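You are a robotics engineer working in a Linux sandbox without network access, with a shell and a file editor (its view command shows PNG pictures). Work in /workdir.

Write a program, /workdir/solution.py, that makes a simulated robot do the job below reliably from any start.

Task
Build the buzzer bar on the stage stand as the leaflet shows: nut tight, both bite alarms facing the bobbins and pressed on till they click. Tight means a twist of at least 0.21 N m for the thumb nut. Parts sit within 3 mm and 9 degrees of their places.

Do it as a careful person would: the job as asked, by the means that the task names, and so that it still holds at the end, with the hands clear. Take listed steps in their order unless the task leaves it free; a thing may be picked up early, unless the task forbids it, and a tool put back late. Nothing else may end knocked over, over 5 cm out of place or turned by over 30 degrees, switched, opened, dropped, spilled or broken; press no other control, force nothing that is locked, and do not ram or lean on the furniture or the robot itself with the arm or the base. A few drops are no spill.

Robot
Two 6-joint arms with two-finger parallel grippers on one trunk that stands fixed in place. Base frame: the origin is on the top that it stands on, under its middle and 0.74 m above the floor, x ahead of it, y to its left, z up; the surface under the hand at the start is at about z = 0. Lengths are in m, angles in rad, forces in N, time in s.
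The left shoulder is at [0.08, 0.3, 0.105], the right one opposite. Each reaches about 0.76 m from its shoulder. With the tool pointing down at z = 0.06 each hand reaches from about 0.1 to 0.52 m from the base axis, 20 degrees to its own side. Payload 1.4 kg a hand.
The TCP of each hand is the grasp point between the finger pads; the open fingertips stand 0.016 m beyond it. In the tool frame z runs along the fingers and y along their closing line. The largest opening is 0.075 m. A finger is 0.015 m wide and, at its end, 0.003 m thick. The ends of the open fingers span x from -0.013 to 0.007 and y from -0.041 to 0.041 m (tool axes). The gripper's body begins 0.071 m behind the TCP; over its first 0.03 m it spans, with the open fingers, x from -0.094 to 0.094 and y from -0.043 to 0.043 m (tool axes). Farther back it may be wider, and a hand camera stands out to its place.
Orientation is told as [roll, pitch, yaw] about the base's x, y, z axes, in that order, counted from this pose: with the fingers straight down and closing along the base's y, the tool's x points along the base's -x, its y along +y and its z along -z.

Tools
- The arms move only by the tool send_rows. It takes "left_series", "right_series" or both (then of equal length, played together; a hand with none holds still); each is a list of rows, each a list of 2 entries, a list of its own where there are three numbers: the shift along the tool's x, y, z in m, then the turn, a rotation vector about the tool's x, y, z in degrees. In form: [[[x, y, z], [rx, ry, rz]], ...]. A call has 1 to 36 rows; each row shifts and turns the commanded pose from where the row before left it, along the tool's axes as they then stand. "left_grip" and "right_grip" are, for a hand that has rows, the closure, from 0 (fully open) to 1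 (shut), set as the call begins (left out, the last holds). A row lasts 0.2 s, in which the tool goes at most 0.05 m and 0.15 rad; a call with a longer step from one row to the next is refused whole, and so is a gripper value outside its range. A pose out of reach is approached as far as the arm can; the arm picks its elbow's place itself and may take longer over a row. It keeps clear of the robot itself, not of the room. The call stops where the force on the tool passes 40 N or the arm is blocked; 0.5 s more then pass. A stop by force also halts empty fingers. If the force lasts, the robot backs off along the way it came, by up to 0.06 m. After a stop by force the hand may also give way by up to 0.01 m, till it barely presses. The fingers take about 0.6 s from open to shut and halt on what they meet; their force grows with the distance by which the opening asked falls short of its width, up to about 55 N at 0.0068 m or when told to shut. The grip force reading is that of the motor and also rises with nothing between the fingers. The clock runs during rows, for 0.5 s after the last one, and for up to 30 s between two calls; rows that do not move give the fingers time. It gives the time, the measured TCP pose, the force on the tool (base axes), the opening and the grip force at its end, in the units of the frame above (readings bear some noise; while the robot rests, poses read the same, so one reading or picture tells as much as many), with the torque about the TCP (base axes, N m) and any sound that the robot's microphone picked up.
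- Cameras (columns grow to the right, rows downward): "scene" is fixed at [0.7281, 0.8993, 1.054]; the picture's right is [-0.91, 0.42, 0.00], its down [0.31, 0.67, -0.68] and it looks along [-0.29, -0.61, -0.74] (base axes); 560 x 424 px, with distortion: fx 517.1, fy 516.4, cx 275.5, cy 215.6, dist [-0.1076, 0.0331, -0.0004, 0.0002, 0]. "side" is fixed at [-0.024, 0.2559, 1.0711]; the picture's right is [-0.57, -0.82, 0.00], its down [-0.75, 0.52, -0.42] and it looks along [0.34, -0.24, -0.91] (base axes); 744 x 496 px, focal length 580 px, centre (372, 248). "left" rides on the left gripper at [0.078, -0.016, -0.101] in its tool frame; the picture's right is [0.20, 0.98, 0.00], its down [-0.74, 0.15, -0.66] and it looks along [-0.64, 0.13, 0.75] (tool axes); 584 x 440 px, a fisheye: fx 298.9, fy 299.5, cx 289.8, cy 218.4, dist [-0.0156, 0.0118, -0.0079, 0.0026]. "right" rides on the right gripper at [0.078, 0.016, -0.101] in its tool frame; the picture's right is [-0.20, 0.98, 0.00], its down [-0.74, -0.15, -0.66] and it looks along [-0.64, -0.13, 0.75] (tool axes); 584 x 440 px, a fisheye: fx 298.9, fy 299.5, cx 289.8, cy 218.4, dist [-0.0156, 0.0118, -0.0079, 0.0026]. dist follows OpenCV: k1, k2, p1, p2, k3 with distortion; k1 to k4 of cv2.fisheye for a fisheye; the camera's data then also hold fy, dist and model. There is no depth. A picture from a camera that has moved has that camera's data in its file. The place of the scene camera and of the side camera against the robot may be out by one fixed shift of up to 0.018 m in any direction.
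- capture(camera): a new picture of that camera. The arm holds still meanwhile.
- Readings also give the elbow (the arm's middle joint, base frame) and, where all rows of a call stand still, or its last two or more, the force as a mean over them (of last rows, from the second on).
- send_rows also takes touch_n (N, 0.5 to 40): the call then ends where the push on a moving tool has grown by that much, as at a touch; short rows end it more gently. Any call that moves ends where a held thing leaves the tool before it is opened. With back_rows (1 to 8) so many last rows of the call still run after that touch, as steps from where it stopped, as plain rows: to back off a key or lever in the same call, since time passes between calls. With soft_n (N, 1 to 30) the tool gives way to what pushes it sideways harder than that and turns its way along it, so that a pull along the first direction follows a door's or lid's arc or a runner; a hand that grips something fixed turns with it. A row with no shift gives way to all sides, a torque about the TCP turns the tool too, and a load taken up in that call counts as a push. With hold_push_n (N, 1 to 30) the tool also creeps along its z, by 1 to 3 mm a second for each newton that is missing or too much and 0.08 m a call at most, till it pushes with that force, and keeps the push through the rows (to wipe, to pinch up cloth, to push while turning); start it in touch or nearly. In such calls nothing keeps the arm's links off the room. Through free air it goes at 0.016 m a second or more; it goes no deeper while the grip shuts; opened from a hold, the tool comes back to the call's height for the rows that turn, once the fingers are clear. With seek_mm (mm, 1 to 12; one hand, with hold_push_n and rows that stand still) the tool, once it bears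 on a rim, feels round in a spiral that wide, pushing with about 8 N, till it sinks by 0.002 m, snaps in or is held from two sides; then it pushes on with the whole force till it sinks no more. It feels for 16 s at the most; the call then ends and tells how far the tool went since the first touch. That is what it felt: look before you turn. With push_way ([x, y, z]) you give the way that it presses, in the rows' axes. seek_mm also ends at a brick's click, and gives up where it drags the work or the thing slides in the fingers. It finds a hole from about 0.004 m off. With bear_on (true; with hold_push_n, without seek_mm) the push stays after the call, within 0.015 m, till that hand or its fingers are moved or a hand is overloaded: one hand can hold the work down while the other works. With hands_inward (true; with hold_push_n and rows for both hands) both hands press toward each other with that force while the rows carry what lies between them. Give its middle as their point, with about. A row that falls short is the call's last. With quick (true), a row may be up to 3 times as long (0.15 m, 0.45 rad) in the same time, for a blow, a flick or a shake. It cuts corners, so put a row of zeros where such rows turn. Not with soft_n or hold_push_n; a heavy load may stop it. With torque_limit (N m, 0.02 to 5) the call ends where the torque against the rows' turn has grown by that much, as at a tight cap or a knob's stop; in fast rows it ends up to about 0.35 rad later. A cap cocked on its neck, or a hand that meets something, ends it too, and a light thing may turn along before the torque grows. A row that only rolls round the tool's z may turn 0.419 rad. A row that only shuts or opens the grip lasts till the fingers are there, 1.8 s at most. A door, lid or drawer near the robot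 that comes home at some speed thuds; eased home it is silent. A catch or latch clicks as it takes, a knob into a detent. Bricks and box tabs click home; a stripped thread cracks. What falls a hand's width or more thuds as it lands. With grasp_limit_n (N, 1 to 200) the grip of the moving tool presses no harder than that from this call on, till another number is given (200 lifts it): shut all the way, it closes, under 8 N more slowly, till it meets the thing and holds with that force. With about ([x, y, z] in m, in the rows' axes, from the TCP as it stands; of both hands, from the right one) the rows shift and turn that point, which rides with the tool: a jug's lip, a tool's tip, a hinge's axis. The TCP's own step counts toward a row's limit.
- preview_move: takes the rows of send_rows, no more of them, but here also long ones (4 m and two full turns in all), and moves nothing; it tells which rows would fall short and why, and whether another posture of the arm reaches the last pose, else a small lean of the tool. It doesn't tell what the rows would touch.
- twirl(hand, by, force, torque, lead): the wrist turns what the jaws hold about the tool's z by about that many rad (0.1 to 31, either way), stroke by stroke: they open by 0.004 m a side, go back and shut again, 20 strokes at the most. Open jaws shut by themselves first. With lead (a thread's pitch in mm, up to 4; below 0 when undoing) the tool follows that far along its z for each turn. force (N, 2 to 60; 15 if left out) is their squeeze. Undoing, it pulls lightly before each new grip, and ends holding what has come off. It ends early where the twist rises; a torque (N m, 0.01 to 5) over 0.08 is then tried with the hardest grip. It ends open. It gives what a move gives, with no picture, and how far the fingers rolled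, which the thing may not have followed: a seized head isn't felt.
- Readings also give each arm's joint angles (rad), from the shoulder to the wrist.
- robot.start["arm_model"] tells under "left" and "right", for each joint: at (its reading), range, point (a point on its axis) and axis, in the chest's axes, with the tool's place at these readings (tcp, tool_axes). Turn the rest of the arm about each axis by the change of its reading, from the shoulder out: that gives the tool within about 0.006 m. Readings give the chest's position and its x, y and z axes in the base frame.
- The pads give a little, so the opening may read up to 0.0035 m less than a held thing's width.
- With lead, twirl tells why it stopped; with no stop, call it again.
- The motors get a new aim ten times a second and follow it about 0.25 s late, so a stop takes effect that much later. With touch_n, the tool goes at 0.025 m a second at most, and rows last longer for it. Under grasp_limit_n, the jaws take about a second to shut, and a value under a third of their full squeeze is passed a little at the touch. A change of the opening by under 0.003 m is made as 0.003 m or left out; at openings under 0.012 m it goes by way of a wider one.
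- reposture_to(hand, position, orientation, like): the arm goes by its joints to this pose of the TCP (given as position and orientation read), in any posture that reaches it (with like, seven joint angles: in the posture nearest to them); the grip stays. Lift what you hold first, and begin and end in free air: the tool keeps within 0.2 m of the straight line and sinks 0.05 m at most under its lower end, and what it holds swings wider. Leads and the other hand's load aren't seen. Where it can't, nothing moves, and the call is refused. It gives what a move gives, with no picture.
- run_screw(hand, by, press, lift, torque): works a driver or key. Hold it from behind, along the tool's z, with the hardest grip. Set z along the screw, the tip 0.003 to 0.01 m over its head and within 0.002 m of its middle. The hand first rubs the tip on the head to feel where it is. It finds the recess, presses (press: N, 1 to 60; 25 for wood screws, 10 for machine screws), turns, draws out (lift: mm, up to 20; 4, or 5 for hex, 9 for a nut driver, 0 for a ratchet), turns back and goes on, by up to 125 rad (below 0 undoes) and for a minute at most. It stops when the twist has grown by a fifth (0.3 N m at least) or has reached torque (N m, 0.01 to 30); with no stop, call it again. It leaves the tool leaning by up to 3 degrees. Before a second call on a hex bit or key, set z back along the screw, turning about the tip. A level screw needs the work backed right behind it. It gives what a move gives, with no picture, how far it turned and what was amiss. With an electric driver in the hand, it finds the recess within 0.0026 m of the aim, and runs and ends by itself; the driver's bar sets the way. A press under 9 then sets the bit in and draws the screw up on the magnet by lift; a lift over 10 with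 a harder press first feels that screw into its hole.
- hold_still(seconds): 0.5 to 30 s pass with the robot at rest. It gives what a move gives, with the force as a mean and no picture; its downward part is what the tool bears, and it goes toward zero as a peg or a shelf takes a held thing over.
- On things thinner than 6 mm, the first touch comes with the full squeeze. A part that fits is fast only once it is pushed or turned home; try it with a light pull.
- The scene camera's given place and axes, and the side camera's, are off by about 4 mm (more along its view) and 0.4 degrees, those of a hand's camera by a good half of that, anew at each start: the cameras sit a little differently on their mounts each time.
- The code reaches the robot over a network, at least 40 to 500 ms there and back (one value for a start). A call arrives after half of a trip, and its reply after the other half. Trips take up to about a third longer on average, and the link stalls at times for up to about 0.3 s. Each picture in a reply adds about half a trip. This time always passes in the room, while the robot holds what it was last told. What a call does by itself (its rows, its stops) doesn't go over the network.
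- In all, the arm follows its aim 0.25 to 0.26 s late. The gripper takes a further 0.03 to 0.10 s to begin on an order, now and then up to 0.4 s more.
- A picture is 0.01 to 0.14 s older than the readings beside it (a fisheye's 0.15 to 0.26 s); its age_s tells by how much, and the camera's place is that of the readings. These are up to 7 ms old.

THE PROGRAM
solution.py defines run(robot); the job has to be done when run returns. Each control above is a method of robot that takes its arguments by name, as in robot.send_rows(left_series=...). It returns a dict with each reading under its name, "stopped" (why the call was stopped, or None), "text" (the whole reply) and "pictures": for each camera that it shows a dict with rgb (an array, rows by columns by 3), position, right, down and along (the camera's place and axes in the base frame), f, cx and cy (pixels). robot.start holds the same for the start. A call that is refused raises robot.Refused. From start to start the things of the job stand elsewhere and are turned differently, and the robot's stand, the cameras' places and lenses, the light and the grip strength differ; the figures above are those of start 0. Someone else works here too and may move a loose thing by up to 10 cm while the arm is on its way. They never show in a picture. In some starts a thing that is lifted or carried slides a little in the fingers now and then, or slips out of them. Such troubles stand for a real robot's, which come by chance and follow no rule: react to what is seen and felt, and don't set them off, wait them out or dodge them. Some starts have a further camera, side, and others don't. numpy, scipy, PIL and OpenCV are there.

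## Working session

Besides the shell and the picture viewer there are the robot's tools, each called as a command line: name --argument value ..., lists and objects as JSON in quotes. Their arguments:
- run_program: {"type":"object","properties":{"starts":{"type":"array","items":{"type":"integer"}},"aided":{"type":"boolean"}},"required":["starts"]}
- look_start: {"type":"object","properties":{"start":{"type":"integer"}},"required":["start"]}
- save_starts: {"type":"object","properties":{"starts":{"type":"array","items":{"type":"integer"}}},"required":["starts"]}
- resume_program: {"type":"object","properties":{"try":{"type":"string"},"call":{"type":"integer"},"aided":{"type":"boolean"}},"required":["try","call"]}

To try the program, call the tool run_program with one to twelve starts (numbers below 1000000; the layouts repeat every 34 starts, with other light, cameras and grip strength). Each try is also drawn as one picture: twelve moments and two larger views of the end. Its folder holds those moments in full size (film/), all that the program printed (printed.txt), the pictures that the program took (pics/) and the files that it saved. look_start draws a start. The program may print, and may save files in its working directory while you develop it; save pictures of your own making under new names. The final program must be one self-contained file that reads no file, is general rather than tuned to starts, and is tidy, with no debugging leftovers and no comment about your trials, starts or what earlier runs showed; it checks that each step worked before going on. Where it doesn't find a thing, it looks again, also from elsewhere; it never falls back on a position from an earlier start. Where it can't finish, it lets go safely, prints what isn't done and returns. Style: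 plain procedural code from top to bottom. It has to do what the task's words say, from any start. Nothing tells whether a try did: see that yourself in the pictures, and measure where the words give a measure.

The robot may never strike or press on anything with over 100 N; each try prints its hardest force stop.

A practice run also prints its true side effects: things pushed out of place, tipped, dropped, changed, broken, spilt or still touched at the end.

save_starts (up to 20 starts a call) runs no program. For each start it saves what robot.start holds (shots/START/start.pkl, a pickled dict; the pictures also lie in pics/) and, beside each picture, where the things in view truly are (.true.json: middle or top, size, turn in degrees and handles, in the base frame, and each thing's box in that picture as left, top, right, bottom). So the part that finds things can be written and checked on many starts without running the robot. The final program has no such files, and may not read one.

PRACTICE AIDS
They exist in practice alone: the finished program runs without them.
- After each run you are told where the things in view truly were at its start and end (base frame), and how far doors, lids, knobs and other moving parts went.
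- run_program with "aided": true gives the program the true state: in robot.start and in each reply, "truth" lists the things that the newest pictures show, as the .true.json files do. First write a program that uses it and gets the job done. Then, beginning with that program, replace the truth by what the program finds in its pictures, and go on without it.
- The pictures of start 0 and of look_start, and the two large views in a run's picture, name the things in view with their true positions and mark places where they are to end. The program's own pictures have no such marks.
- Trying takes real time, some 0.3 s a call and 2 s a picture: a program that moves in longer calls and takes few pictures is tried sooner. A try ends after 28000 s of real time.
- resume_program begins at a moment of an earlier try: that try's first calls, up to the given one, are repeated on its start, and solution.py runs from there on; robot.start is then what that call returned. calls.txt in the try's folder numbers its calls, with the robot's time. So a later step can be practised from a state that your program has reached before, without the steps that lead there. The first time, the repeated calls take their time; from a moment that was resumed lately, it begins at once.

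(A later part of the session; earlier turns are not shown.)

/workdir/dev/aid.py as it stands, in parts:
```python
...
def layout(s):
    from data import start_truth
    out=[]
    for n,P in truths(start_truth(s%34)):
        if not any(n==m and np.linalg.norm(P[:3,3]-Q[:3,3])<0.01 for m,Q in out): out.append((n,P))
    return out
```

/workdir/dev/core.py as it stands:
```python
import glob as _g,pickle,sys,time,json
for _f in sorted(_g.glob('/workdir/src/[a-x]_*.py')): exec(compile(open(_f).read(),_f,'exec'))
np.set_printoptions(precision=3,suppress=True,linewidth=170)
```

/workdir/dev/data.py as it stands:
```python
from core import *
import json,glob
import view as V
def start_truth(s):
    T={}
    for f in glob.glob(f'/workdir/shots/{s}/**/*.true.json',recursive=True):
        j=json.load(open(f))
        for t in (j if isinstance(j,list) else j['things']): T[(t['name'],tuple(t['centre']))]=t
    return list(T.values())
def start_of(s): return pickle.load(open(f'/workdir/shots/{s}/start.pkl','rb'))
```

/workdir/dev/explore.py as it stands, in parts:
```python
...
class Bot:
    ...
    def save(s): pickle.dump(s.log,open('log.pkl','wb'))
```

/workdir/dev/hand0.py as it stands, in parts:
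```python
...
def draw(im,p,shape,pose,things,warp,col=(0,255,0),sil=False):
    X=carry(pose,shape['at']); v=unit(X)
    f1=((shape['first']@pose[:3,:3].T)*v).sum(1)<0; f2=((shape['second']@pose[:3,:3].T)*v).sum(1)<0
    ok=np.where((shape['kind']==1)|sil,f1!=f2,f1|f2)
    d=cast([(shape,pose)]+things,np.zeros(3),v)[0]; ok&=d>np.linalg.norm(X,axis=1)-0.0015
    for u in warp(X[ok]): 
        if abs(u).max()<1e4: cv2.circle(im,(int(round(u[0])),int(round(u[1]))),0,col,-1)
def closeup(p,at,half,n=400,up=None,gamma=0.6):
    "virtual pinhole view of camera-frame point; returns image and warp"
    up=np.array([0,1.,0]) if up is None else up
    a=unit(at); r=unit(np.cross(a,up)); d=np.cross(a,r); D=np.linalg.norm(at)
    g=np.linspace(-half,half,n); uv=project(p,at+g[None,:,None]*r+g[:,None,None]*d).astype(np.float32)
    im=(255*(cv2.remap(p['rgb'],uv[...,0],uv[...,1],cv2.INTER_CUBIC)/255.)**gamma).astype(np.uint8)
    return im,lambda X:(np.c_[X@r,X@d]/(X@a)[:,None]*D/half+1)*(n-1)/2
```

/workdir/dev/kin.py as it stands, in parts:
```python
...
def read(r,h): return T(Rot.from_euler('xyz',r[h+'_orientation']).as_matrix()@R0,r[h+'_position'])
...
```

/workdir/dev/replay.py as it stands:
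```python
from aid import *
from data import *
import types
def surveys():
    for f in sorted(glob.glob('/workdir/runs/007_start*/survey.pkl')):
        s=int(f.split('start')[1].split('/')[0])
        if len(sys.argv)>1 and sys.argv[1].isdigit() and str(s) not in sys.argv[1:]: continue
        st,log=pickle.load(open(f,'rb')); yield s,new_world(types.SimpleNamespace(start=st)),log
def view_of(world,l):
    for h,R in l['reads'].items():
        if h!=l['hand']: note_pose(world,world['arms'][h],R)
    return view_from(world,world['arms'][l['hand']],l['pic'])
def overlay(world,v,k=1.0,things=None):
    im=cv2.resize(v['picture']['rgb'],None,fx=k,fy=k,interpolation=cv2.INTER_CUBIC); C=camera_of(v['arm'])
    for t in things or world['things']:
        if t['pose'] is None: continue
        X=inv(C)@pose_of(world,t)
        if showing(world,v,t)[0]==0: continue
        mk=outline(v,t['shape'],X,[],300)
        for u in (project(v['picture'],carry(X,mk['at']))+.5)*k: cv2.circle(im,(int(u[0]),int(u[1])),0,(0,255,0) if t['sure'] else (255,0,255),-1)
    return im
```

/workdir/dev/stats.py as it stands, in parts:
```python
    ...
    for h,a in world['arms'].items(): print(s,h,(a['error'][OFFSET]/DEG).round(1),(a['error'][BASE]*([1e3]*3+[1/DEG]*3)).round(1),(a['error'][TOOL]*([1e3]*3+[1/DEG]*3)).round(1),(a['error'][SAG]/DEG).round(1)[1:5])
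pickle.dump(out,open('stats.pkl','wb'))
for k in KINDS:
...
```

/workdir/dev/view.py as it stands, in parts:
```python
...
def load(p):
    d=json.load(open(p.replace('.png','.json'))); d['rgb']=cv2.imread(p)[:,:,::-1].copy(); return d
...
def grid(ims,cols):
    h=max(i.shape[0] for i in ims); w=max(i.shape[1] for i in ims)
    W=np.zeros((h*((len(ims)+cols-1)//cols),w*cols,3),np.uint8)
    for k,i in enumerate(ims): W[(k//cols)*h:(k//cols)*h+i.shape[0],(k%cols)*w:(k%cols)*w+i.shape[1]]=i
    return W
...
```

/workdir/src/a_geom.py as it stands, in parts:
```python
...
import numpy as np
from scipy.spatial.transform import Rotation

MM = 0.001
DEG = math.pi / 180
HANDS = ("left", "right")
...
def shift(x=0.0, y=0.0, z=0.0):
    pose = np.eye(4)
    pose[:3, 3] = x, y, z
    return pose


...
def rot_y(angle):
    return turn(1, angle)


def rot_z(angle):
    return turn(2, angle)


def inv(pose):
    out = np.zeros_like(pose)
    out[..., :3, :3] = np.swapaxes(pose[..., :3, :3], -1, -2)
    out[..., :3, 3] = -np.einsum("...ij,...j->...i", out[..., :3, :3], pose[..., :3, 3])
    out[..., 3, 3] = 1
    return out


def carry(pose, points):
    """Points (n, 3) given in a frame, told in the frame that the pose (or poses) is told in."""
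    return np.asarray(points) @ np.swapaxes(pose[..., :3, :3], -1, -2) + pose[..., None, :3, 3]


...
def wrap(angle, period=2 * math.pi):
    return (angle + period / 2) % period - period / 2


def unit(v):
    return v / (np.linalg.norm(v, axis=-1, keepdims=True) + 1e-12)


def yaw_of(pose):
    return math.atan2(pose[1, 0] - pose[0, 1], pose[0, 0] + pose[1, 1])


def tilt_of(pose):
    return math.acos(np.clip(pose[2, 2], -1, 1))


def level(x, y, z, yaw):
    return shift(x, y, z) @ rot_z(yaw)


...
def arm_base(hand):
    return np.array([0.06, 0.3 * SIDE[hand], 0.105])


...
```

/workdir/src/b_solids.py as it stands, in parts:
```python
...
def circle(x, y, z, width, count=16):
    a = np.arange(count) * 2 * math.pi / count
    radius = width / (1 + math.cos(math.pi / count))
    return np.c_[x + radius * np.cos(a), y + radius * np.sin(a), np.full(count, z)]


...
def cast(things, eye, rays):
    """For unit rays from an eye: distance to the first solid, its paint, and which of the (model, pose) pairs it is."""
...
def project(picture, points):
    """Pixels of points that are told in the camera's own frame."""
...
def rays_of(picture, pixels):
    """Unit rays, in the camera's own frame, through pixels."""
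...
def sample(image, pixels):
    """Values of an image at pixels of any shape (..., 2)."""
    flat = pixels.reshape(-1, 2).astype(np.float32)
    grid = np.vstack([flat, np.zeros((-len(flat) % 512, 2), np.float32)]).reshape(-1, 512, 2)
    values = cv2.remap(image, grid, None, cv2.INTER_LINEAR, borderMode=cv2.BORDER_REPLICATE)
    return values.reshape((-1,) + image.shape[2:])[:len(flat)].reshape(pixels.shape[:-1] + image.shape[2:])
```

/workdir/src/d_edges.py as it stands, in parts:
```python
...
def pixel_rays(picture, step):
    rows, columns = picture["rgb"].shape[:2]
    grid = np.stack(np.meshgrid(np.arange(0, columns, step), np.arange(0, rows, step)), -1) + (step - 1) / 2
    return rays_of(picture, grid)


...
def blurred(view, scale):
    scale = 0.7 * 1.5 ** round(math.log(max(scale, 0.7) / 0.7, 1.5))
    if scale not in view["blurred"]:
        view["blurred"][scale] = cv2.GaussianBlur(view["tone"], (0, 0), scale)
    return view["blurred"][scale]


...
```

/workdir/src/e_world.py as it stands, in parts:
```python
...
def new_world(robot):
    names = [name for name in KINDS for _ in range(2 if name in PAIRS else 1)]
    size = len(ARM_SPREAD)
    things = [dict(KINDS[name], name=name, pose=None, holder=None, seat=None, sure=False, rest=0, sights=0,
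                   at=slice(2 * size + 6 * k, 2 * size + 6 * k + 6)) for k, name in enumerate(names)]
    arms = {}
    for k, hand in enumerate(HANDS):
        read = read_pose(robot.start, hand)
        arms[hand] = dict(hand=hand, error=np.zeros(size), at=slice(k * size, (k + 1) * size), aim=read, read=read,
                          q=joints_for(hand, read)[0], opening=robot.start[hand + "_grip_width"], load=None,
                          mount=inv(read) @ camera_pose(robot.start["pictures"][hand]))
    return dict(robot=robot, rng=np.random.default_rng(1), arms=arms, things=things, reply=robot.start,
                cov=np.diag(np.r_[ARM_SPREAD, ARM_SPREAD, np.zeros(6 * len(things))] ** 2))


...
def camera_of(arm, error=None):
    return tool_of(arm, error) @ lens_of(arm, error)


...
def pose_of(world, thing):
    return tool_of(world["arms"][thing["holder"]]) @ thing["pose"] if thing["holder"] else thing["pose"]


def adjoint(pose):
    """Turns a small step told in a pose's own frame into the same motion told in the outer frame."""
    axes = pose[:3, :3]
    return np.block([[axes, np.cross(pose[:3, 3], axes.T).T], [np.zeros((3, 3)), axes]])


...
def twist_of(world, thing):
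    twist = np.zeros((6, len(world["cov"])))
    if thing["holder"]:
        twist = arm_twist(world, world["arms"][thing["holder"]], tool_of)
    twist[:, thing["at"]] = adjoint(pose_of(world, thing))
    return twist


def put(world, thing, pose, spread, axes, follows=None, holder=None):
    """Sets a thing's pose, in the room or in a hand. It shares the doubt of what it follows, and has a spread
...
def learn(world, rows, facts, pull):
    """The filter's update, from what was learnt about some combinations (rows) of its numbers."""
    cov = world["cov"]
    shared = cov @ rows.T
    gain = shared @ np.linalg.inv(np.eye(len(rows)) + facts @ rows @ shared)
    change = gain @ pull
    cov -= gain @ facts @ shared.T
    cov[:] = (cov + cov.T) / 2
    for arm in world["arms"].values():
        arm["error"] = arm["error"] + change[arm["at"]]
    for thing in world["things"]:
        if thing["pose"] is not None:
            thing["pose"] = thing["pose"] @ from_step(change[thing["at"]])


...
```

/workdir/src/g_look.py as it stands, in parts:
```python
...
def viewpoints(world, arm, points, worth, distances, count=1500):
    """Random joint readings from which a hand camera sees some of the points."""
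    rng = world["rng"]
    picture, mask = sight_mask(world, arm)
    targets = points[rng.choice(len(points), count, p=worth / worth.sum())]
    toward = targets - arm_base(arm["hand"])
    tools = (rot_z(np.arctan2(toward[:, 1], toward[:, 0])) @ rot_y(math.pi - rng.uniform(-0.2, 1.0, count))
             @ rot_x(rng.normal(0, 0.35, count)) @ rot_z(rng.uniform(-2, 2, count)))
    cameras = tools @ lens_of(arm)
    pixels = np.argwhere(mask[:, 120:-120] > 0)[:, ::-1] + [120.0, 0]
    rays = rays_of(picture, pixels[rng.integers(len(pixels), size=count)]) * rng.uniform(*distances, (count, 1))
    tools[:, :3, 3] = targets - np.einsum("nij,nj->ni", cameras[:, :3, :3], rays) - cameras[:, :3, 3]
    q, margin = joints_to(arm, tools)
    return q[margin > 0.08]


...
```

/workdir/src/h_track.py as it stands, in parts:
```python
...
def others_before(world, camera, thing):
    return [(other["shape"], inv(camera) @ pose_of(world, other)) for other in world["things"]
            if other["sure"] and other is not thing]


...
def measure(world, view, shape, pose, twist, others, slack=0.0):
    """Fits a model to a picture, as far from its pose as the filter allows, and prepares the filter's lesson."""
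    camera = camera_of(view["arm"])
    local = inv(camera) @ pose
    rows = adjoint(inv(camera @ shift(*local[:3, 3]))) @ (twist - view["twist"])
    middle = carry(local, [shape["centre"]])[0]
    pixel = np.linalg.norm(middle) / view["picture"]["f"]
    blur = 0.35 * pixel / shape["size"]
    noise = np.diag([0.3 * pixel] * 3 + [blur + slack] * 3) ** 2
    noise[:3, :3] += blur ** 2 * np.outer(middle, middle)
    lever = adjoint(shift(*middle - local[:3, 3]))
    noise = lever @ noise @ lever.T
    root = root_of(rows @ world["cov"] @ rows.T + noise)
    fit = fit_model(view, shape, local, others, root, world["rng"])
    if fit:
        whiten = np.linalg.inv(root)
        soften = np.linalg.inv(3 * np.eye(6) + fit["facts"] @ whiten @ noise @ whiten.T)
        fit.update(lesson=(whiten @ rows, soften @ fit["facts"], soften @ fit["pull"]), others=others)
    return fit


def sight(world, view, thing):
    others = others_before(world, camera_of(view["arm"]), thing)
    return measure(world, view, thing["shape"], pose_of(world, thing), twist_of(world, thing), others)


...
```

```bash
cd /workdir/dev; cat > t9.py <<'E'
from data import *
D=pickle.load(open('stats.pkl','rb'))
F={k:[] for k in range(len(PAINTS))}
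for s,i,tone,p,ok,kind in D:
    tone=tone.astype(np.float32); L=np.maximum(tone[...,0],0.02)
    f=np.stack([np.log(L),tone[...,1]/(L+0.1),tone[...,2]/(L+0.1)],-1)
    for k in F:
        m=cv2.erode(np.uint8(p==k),np.ones((2,2) if k else (7,7)))>0
        x=f[m&ok]; F[k].append(x[::40] if k==0 else x[::8] if k==9 else x)
ims=[]
for k,x in F.items():
    x=np.vstack(x)
    if not len(x): continue
    print(PAINTS[k].ljust(6),len(x),*[np.percentile(x[:,c],[2,16,50,84,98]).round(2) for c in range(3)])
    H=[np.histogram2d(x[:,c],x[:,0],bins=(150,150),range=(r,(-3,1.2)))[0] for c,r in((1,(-1.2,1.8)),(2,(-1,1)))]
    im=np.vstack([(255*(h/h.max())**0.3).astype(np.uint8) for h in H]); im=np.dstack([im]*3); im[[60,225],:,1]=120; im[:,107,1]=120; cv2.putText(im,PAINTS[k],(2,12),0,0.5,(255,255,0),1); ims.append(im)
V.save(V.grid(ims,10))
E
python t9.py
```

```text
table  23253 [-1.85 -0.33 -0.01  0.14  0.31] [-0.15 -0.04 -0.    0.03  0.35] [-0.07 -0.01 -0.    0.01  0.04]
black  27670 [-3.82 -2.64 -1.81 -1.08 -0.14] [-0.47 -0.14  0.13  0.36  0.47] [-0.1  -0.07 -0.03  0.03  0.09]
grey   33943 [-2.52 -1.75 -0.91 -0.43 -0.04] [-0.56 -0.08  0.26  0.38  0.43] [-0.11 -0.06 -0.02  0.02  0.1 ]
steel  14485 [-1.6  -0.73 -0.29  0.23  1.03] [-0.22  0.06  0.26  0.44  0.65] [-0.11 -0.08 -0.04 -0.01  0.05]
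red    2392 [-2.56 -1.53 -0.96 -0.16  0.42] [-1.85 -1.61 -1.18 -0.45  0.09] [-0.81 -0.67 -0.53 -0.29 -0.13]
blue   1961 [-2.93 -1.5  -0.82 -0.15  0.78] [0.24 0.69 1.2  1.47 1.6 ] [-0.42 -0.38 -0.3  -0.17 -0.05]
brass  2893 [-2.42 -1.22 -0.84 -0.55 -0.17] [-1.26 -1.08 -0.88 -0.64 -0.29] [0.   0.18 0.24 0.28 0.33]
lime   1260 [-0.81 -0.51  0.1   0.39  0.61] [-0.71 -0.45 -0.24 -0.1   0.26] [0.09 0.32 0.46 0.54 0.64]
wood   46241 [-0.6   0.04  0.3   0.43  0.56] [-0.15 -0.03  0.02  0.09  0.17] [-0.01  0.01  0.02  0.03  0.07]
paper  23856 [-0.85  0.11  0.71  0.89  1.02] [0.04 0.35 0.41 0.48 0.55] [-0.1  -0.08 -0.07 -0.05 -0.  ]
```

View /workdir/pics/a.png

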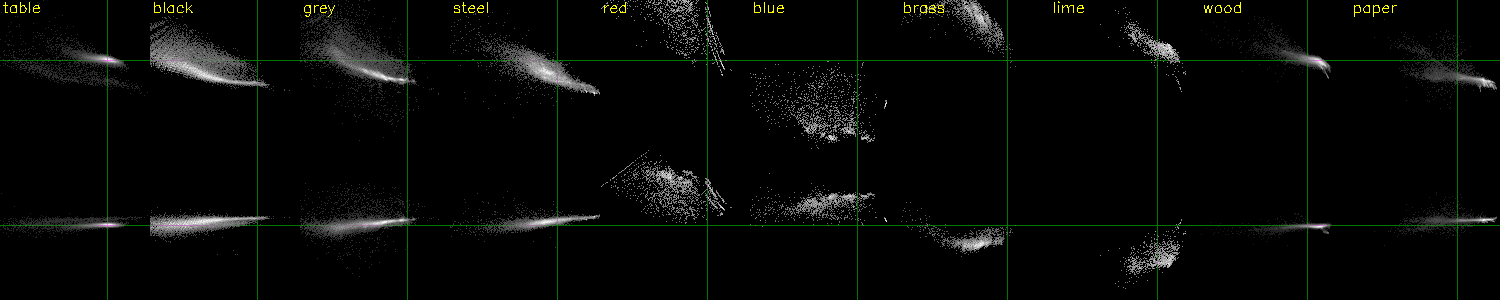

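```bash
cd /workdir; cat >> src/d_edges.py <<'E'


# ---------------------------------------------------------------- telling paints apart

# Each paint's log lightness, blueness and greenness against the table near it, and how much they vary.
PAINT_HUE = np.array([[-0.05, 0.0, 0.0], [-1.9, 0.1, -0.02], [-1.0, 0.2, -0.02], [-0.25, 0.26, -0.04], [-0.9, -1.1, -0.5],
                      [-0.8, 1.1, -0.28], [-0.85, -0.87, 0.23], [0.0, -0.25, 0.45], [0.3, 0.02, 0.02], [0.6, 0.41, -0.07]])
PAINT_RANGE = np.array([[0.16, 0.05, 0.018], [0.65, 0.25, 0.06], [0.6, 0.22, 0.045], [0.55, 0.17, 0.035], [0.7, 0.45, 0.18],
                        [0.7, 0.4, 0.11], [0.45, 0.25, 0.08], [0.45, 0.22, 0.12], [0.13, 0.06, 0.018], [0.4, 0.09, 0.025]])


def evidence(view):
    """For each paint, how strongly each pixel speaks for it (up to 1) or against it (down to -1)."""
    if "evidence" not in view:
        tone = blurred(view, 0.7)
        light = np.maximum(tone[..., 0], 0.02)
        hue = [np.log(light), tone[..., 1] / (light + 0.1), tone[..., 2] / (light + 0.1)]
        woody = np.float32((np.abs(hue[1]) < 0.1) & (np.abs(hue[0] + 0.3) < 0.9))
        small = [cv2.resize(a, None, fx=0.125, fy=0.125, interpolation=cv2.INTER_AREA) for a in (hue[0] * woody, woody)]
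        ground = cv2.GaussianBlur(small[0], (0, 0), 6) / (cv2.GaussianBlur(small[1], (0, 0), 6) + 0.02)
        hue[0] = hue[0] - cv2.resize(ground, light.shape[::-1])
        odds = np.array([-sum(2.5 * np.log1p(((a - m) / (2 * s)) ** 2) + math.log(s) for a, m, s in zip(hue, mean.tolist(), spread.tolist()))
                         for mean, spread in zip(PAINT_HUE, PAINT_RANGE)])
        odds[0] = np.maximum(odds[0], odds[PAINT["wood"]] - 2)
        rival = np.maximum(odds[0], odds.max(0) - 3)
        view["evidence"] = np.clip((odds - rival) / 2, -1, 1)
        view["evidence"][0] = np.clip((odds[0] - odds[1:].max(0)) / 2, -1, 1)
    return view["evidence"]


def agreement(view, shape, pose, others):
    """How well the colours agree, from -1 to 1, where a model at this pose (in the camera's frame) would show."""
    corners = project(view["picture"], carry(pose, shape["points"]))
    low, high = np.maximum(corners.min(0), 0), np.minimum(corners.max(0), np.array(view["free"].shape[::-1]) - 1)
    pixels = np.stack(np.meshgrid(*np.linspace(low, high, 48).T), -1).reshape(-1, 2)
    depth, paint, which = cast([(shape, pose)] + others, np.zeros(3), rays_of(view["picture"], pixels))
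    shown = (which == 0) & (sample(view["free"], pixels) > depth)
    if shown.sum() < 12:
        return 0.0
    columns, rows = np.round(pixels[shown]).astype(int).T
    weights = np.bincount(paint[shown])[paint[shown]] ** -0.5
    return float(weights @ evidence(view)[paint[shown], rows, columns] / weights.sum())
E
cat > src/i_find.py <<'E'


# ---------------------------------------------------------------- finding things whose place is not known

BEARINGS = 16
ELEVATIONS = np.array([25, 42, 60, 80]) * DEG
INSIDE, AROUND = 44, 28


def likenesses(name, rest):
    """From each of many directions: points that show on a thing lying this way, points just round it, and their paints."""
    sort = KINDS[name]
    if ("likeness", rest) not in sort:
        shape, pose, rng, sets = sort["shape"], sort["rests"][rest], np.random.default_rng(0), []
        middle = carry(pose, [shape["centre"]])[0]
        grid = np.linspace(-1, 1, 64) * (1.1 * shape["size"] + 0.008)
        flat = np.stack(np.meshgrid(grid, grid), -1).reshape(-1, 2)
        for elevation, bearing in itertools.product(ELEVATIONS, np.arange(BEARINGS) * 2 * math.pi / BEARINGS):
            axes = (rot_z(bearing) @ rot_y(-elevation))[:3, :3]
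            eye = middle + axes[:, 0] * (0.3 + shape["size"])
            rays = unit(middle + flat @ axes[:, 1:].T - eye)
            depth, paint, _ = cast([(shape, pose)], eye, rays)
            away, (rows, columns) = distance_transform_edt(paint.reshape(64, 64) == 0, grid[1] - grid[0], return_indices=True)
            depth = depth.reshape(64, 64)[rows, columns].ravel()
            chance = (paint > 0) * np.bincount(paint)[paint] ** -0.5
            ring = np.flatnonzero(np.abs(away.ravel() - 0.003 - 0.06 * shape["size"]) < 0.035 * shape["size"] + 0.001)
            order = np.argsort(paint, kind="stable")
            chosen = order[np.searchsorted(np.cumsum(chance[order]) / chance.sum(), (np.arange(INSIDE) + 0.5) / INSIDE)]
            chosen = np.r_[chosen, rng.choice(ring, AROUND, replace=False)]
            sets.append(np.c_[eye + rays[chosen] * depth[chosen, None], paint[chosen]])
        sort["likeness", rest] = np.array(sets, np.float32)
    return sort["likeness", rest]


def likeness_for(sets, eye, places):
    """For a thing at each of some places (x, y, yaw), the set of points for the direction that it is seen from."""
    toward = eye[:2] - places[:, :2]
    bearing = np.round((np.arctan2(toward[:, 1], toward[:, 0]) - places[:, 2]) * BEARINGS / (2 * math.pi)).astype(int)
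    elevation = np.abs(np.arctan2(eye[2] - sets[..., 2].mean(), np.hypot(*toward.T))[:, None] - ELEVATIONS).argmin(1)
    return sets[elevation * BEARINGS + bearing % BEARINGS]


def rate_places(view, camera, sets, clues, places):
    points = likeness_for(sets, camera[:3, 3], places)
    poses = rot_z(places[:, 2])
    poses[:, :2, 3] = places[:, :2]
    pixels = project(view["picture"], carry((inv(camera) @ poses).astype(np.float32), points[..., :3]))
    columns, rows = np.moveaxis(np.clip(pixels + 0.5, 0, np.array(clues.shape[:0:-1]) - 1).astype(int), -1, 0)
    marks = clues[points[..., 3].astype(int), rows, columns]
    return 0.62 * marks[:, :INSIDE].mean(1) + 0.38 * marks[:, INSIDE:].mean(1)


def on_bench(places, name):
    reach = np.min([np.linalg.norm(places[:, :2] - arm_base(hand)[:2], axis=1) for hand in HANDS], axis=0)
    if name == "leaflet":
        return (reach < 0.8) & (places[:, 0] > 0.3) & (np.sin(places[:, 2]) < -0.2)
    return (reach < 0.72) & (places[:, 0] > -0.04) & (np.abs(places[:, 1]) < 0.72)


def candidates(world, view, clues, name, rest):
    """The most likely places (x, y, yaw) of a sort of thing in a picture, from random tries that are then refined."""
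    rng, camera, sets, size = world["rng"], camera_of(view["arm"]), likenesses(name, rest), KINDS[name]["shape"]["size"]
    tries = []
    for paint in np.unique(sets[..., :INSIDE, 3]).astype(int):
        marked = cv2.blur(np.float32(clues[paint] > 0.5), (31, 31))
        rows, columns = np.nonzero((clues[paint] > 0.5) & view["bench"])
        if len(rows):
            chance = 1 / (marked[rows, columns] + 0.05) ** 1.5
            some = rng.choice(len(rows), min(1500, 40 * len(rows)), p=chance / chance.sum())
            ways = rays_of(view["picture"], np.c_[columns[some], rows[some]].astype(float)) @ camera[:3, :3].T
            points = sets[:, :INSIDE][sets[:, :INSIDE, 3] == paint]
            points, yaws = points[rng.integers(len(points), size=len(some))], rng.uniform(-math.pi, math.pi, len(some))
            hits = camera[:3, 3] + ways * ((points[:, 2] - camera[2, 3]) / np.minimum(ways[:, 2], -1e-3))[:, None]
            tries.append(np.c_[hits[:, :2] - np.einsum("nij,nj->ni", rot_z(yaws)[:, :2, :2], points[:, :2]), yaws])
    places = np.vstack(tries + [np.zeros((0, 3))])
    for scale, keep in ((0.16, 14), (0.09, 8), (0.05, 5), (0.03, 3), (0, 3)):
        places = places[on_bench(places, name)]
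        if not len(places):
            return []
        marks, best = rate_places(view, camera, sets, clues, places), []
        for k in np.argsort(-marks)[:300]:
            apart = np.linalg.norm(places[best, :2] - places[k, :2], axis=1) / size
            apart += np.abs(wrap(places[best, 2] - places[k, 2], 2 * math.pi / KINDS[name]["turns"]))
            if len(best) < keep and (apart > 0.7).all():
                best.append(k)
        found = [(marks[k], places[k]) for k in best]
        jitter = rng.normal(size=(len(best), 50, 3)) * [scale * size, scale * size, 2 * scale]
        places = (places[best, None] + jitter * (np.arange(50) > 0)[:, None]).reshape(-1, 3)
    return found


def try_place(world, view, name, rest, place):
    """Fits the model at a likely place, with the spare thing of the filter standing in for it."""
    probe, camera, size = world["probe"], camera_of(view["arm"]), KINDS[name]["shape"]["size"]
    pose = level(*place[:2], 0, place[2]) @ KINDS[name]["rests"][rest]
    foot = shift(*carry(pose, [KINDS[name]["shape"]["centre"]])[0])
    slide = adjoint(inv(foot)) @ view["twist"]
    ray = foot[:3, 3] - camera[:3, 3]
    slide[:3] -= np.outer(ray / ray[2], slide[2])
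    slide[3:5] = 0
    lean = (2.5 * MM, 6 * DEG) if rest else (0.2 * MM, 0.3 * DEG)
    probe.update(shape=KINDS[name]["shape"])
    put(world, probe, pose, np.array([0.002 + 0.06 * size] * 2 + [lean[0], lean[1], lean[1] / 2, 7 * DEG]),
        foot @ rot_z(place[2]), adjoint(foot) @ slide)
    return sight(world, view, probe)


def clues_left(world, view):
    """The evidence for each paint in the pixels that neither the robot nor a known thing accounts for."""
    camera = camera_of(view["arm"])
    taken = np.uint8(view["free"] < 1)
    for shape, pose in others_before(world, camera, None):
        for corners in carry(pose, shape["corners"]):
            if corners[:, 2].min() > 0:
                edges = (corners[:, None] + np.linspace(0, 1, 5)[:, None, None, None] * (corners - corners[:, None])).reshape(-1, 3)
                cv2.fillConvexPoly(taken, cv2.convexHull(np.int32(project(view["picture"], edges))), 1)
    ways = pixel_rays(view["picture"], 4) @ camera[:3, :3].T
    ground = camera[:2, 3] + ways[..., :2] * (camera[2, 3] / np.maximum(-ways[..., 2:], 1e-3))
    near = np.uint8(np.linalg.norm(ground - [0.36, 0.05], axis=-1) < 0.7)
    view["bench"] = cv2.resize(near, taken.shape[::-1], interpolation=cv2.INTER_NEAREST) > 0
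    return evidence(view) * (cv2.dilate(taken, np.ones((3, 3))) == 0)
E
python - <<'E'
s=open('/workdir/src/a_geom.py').read()
s=s.replace('from scipy.spatial','from scipy.ndimage import distance_transform_edt\nfrom scipy.spatial');open('/workdir/src/a_geom.py','w').write(s)
s=open('/workdir/src/e_world.py').read()
s=s.replace('''for _ in range(2 if name in PAIRS else 1)]''','''for _ in range(2 if name in PAIRS else 1)] + ["nut"]''')
s=s.replace('''arms=arms, things=things, reply''','''arms=arms, things=things[:-1], probe=things[-1], reply''')
s=s.replace('''    for thing in world["things"]:
        if thing["pose"] is not None:
            thing["pose"] = thing''','''    for thing in world["things"] + [world["probe"]]:
        if thing["pose"] is not None:
            thing["pose"] = thing''')
open('/workdir/src/e_world.py','w').write(s)
s=open('/workdir/src/h_track.py').read()
s=s.replace('''soften @ fit["pull"]), others=others)''','''soften @ fit["pull"]))''')
s=s.replace('''    return measure(world, view, thing["shape"], pose_of(world, thing), twist_of(world, thing), others)
''','''    fit = measure(world, view, thing["shape"], pose_of(world, thing), twist_of(world, thing), others)
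    if fit:
        fit["agreement"] = agreement(view, thing["shape"], fit["pose"], others)
    return fit
''')
open('/workdir/src/h_track.py','w').write(s)
E
cd dev; cat > det1.py <<'E'
# raw candidate statistics, no prior knowledge
from replay import *
R=[];tc=tf=0
for s,world,log in surveys():
    T=layout(s)
    for i,l in enumerate(log[:7]):
        v=view_of(world,l); clues=clues_left(world,v)
        for name in KINDS:
            for rest in range(len(KINDS[name]['rests'])):
                likenesses(name,rest); t0=time.time(); C=candidates(world,v,clues,name,rest); tc+=time.time()-t0
                for m,pl in C:
                    if m<0.3: continue
                    t0=time.time(); f=try_place(world,v,name,rest,pl); tf+=time.time()-t0
                    if not f: continue
                    P=camera_of(v['arm'])@f['pose']; sh=KINDS[name]['shape']
                    d=[(np.linalg.norm(P[:2,3]-Q[:2,3]),abs(wrap(yaw_of(P)-yaw_of(Q),2*np.pi/KINDS[name]['turns'])),abs(tilt_of(P)-tilt_of(Q))) for n,Q in T if n==name]
                    ok=any(a<0.045 and b<0.25 and c<0.5 for a,b,c in d)
                    from hand0 import closeup,draw
                    im,w=closeup(l['pic'],carry(f['pose'],[sh['centre']])[0],sh['size']*1.3,110,camera_of(v['arm'])[2,:3],0.7); draw(im,l['pic'],sh,f['pose'],[],w)
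                    R.append(dict(s=s,i=i,name=name,rest=rest,ok=ok,m=m,share=f['share'],agr=f['agreement'],length=f['length'],seen=f['seen'],step=np.linalg.norm(f['step']),im=im,d=np.linalg.norm(f['pose'][:3,3])))
pickle.dump(R,open('det1.pkl','wb')); print(tc,tf,len(R))
E
cat > det2.py <<'E'
from data import *
R=pickle.load(open('det1.pkl','rb')); ims=[]
for name in KINDS:
    im=np.full((300,300,3),255,np.uint8)
    for x in range(0,300,30): im[:,x]=220; im[x]=220
    for r in R:
        if r['name']==name: cv2.circle(im,(int(300*r['m']),int(300-300*r['share'])),2 if r['seen']<0.75 else 4,(0,150,0) if r['ok'] else (255,0,0),1)
    cv2.putText(im,name,(2,290),0,0.6,(0,0,0),1); ims.append(im)
V.save(V.grid(ims,6))
E
time python det1.py && python det2.py
```

```text
37.42112731933594 85.11126852035522 2583
real	2m17.937s
user	2m24.869s
sys	0m2.271s
```

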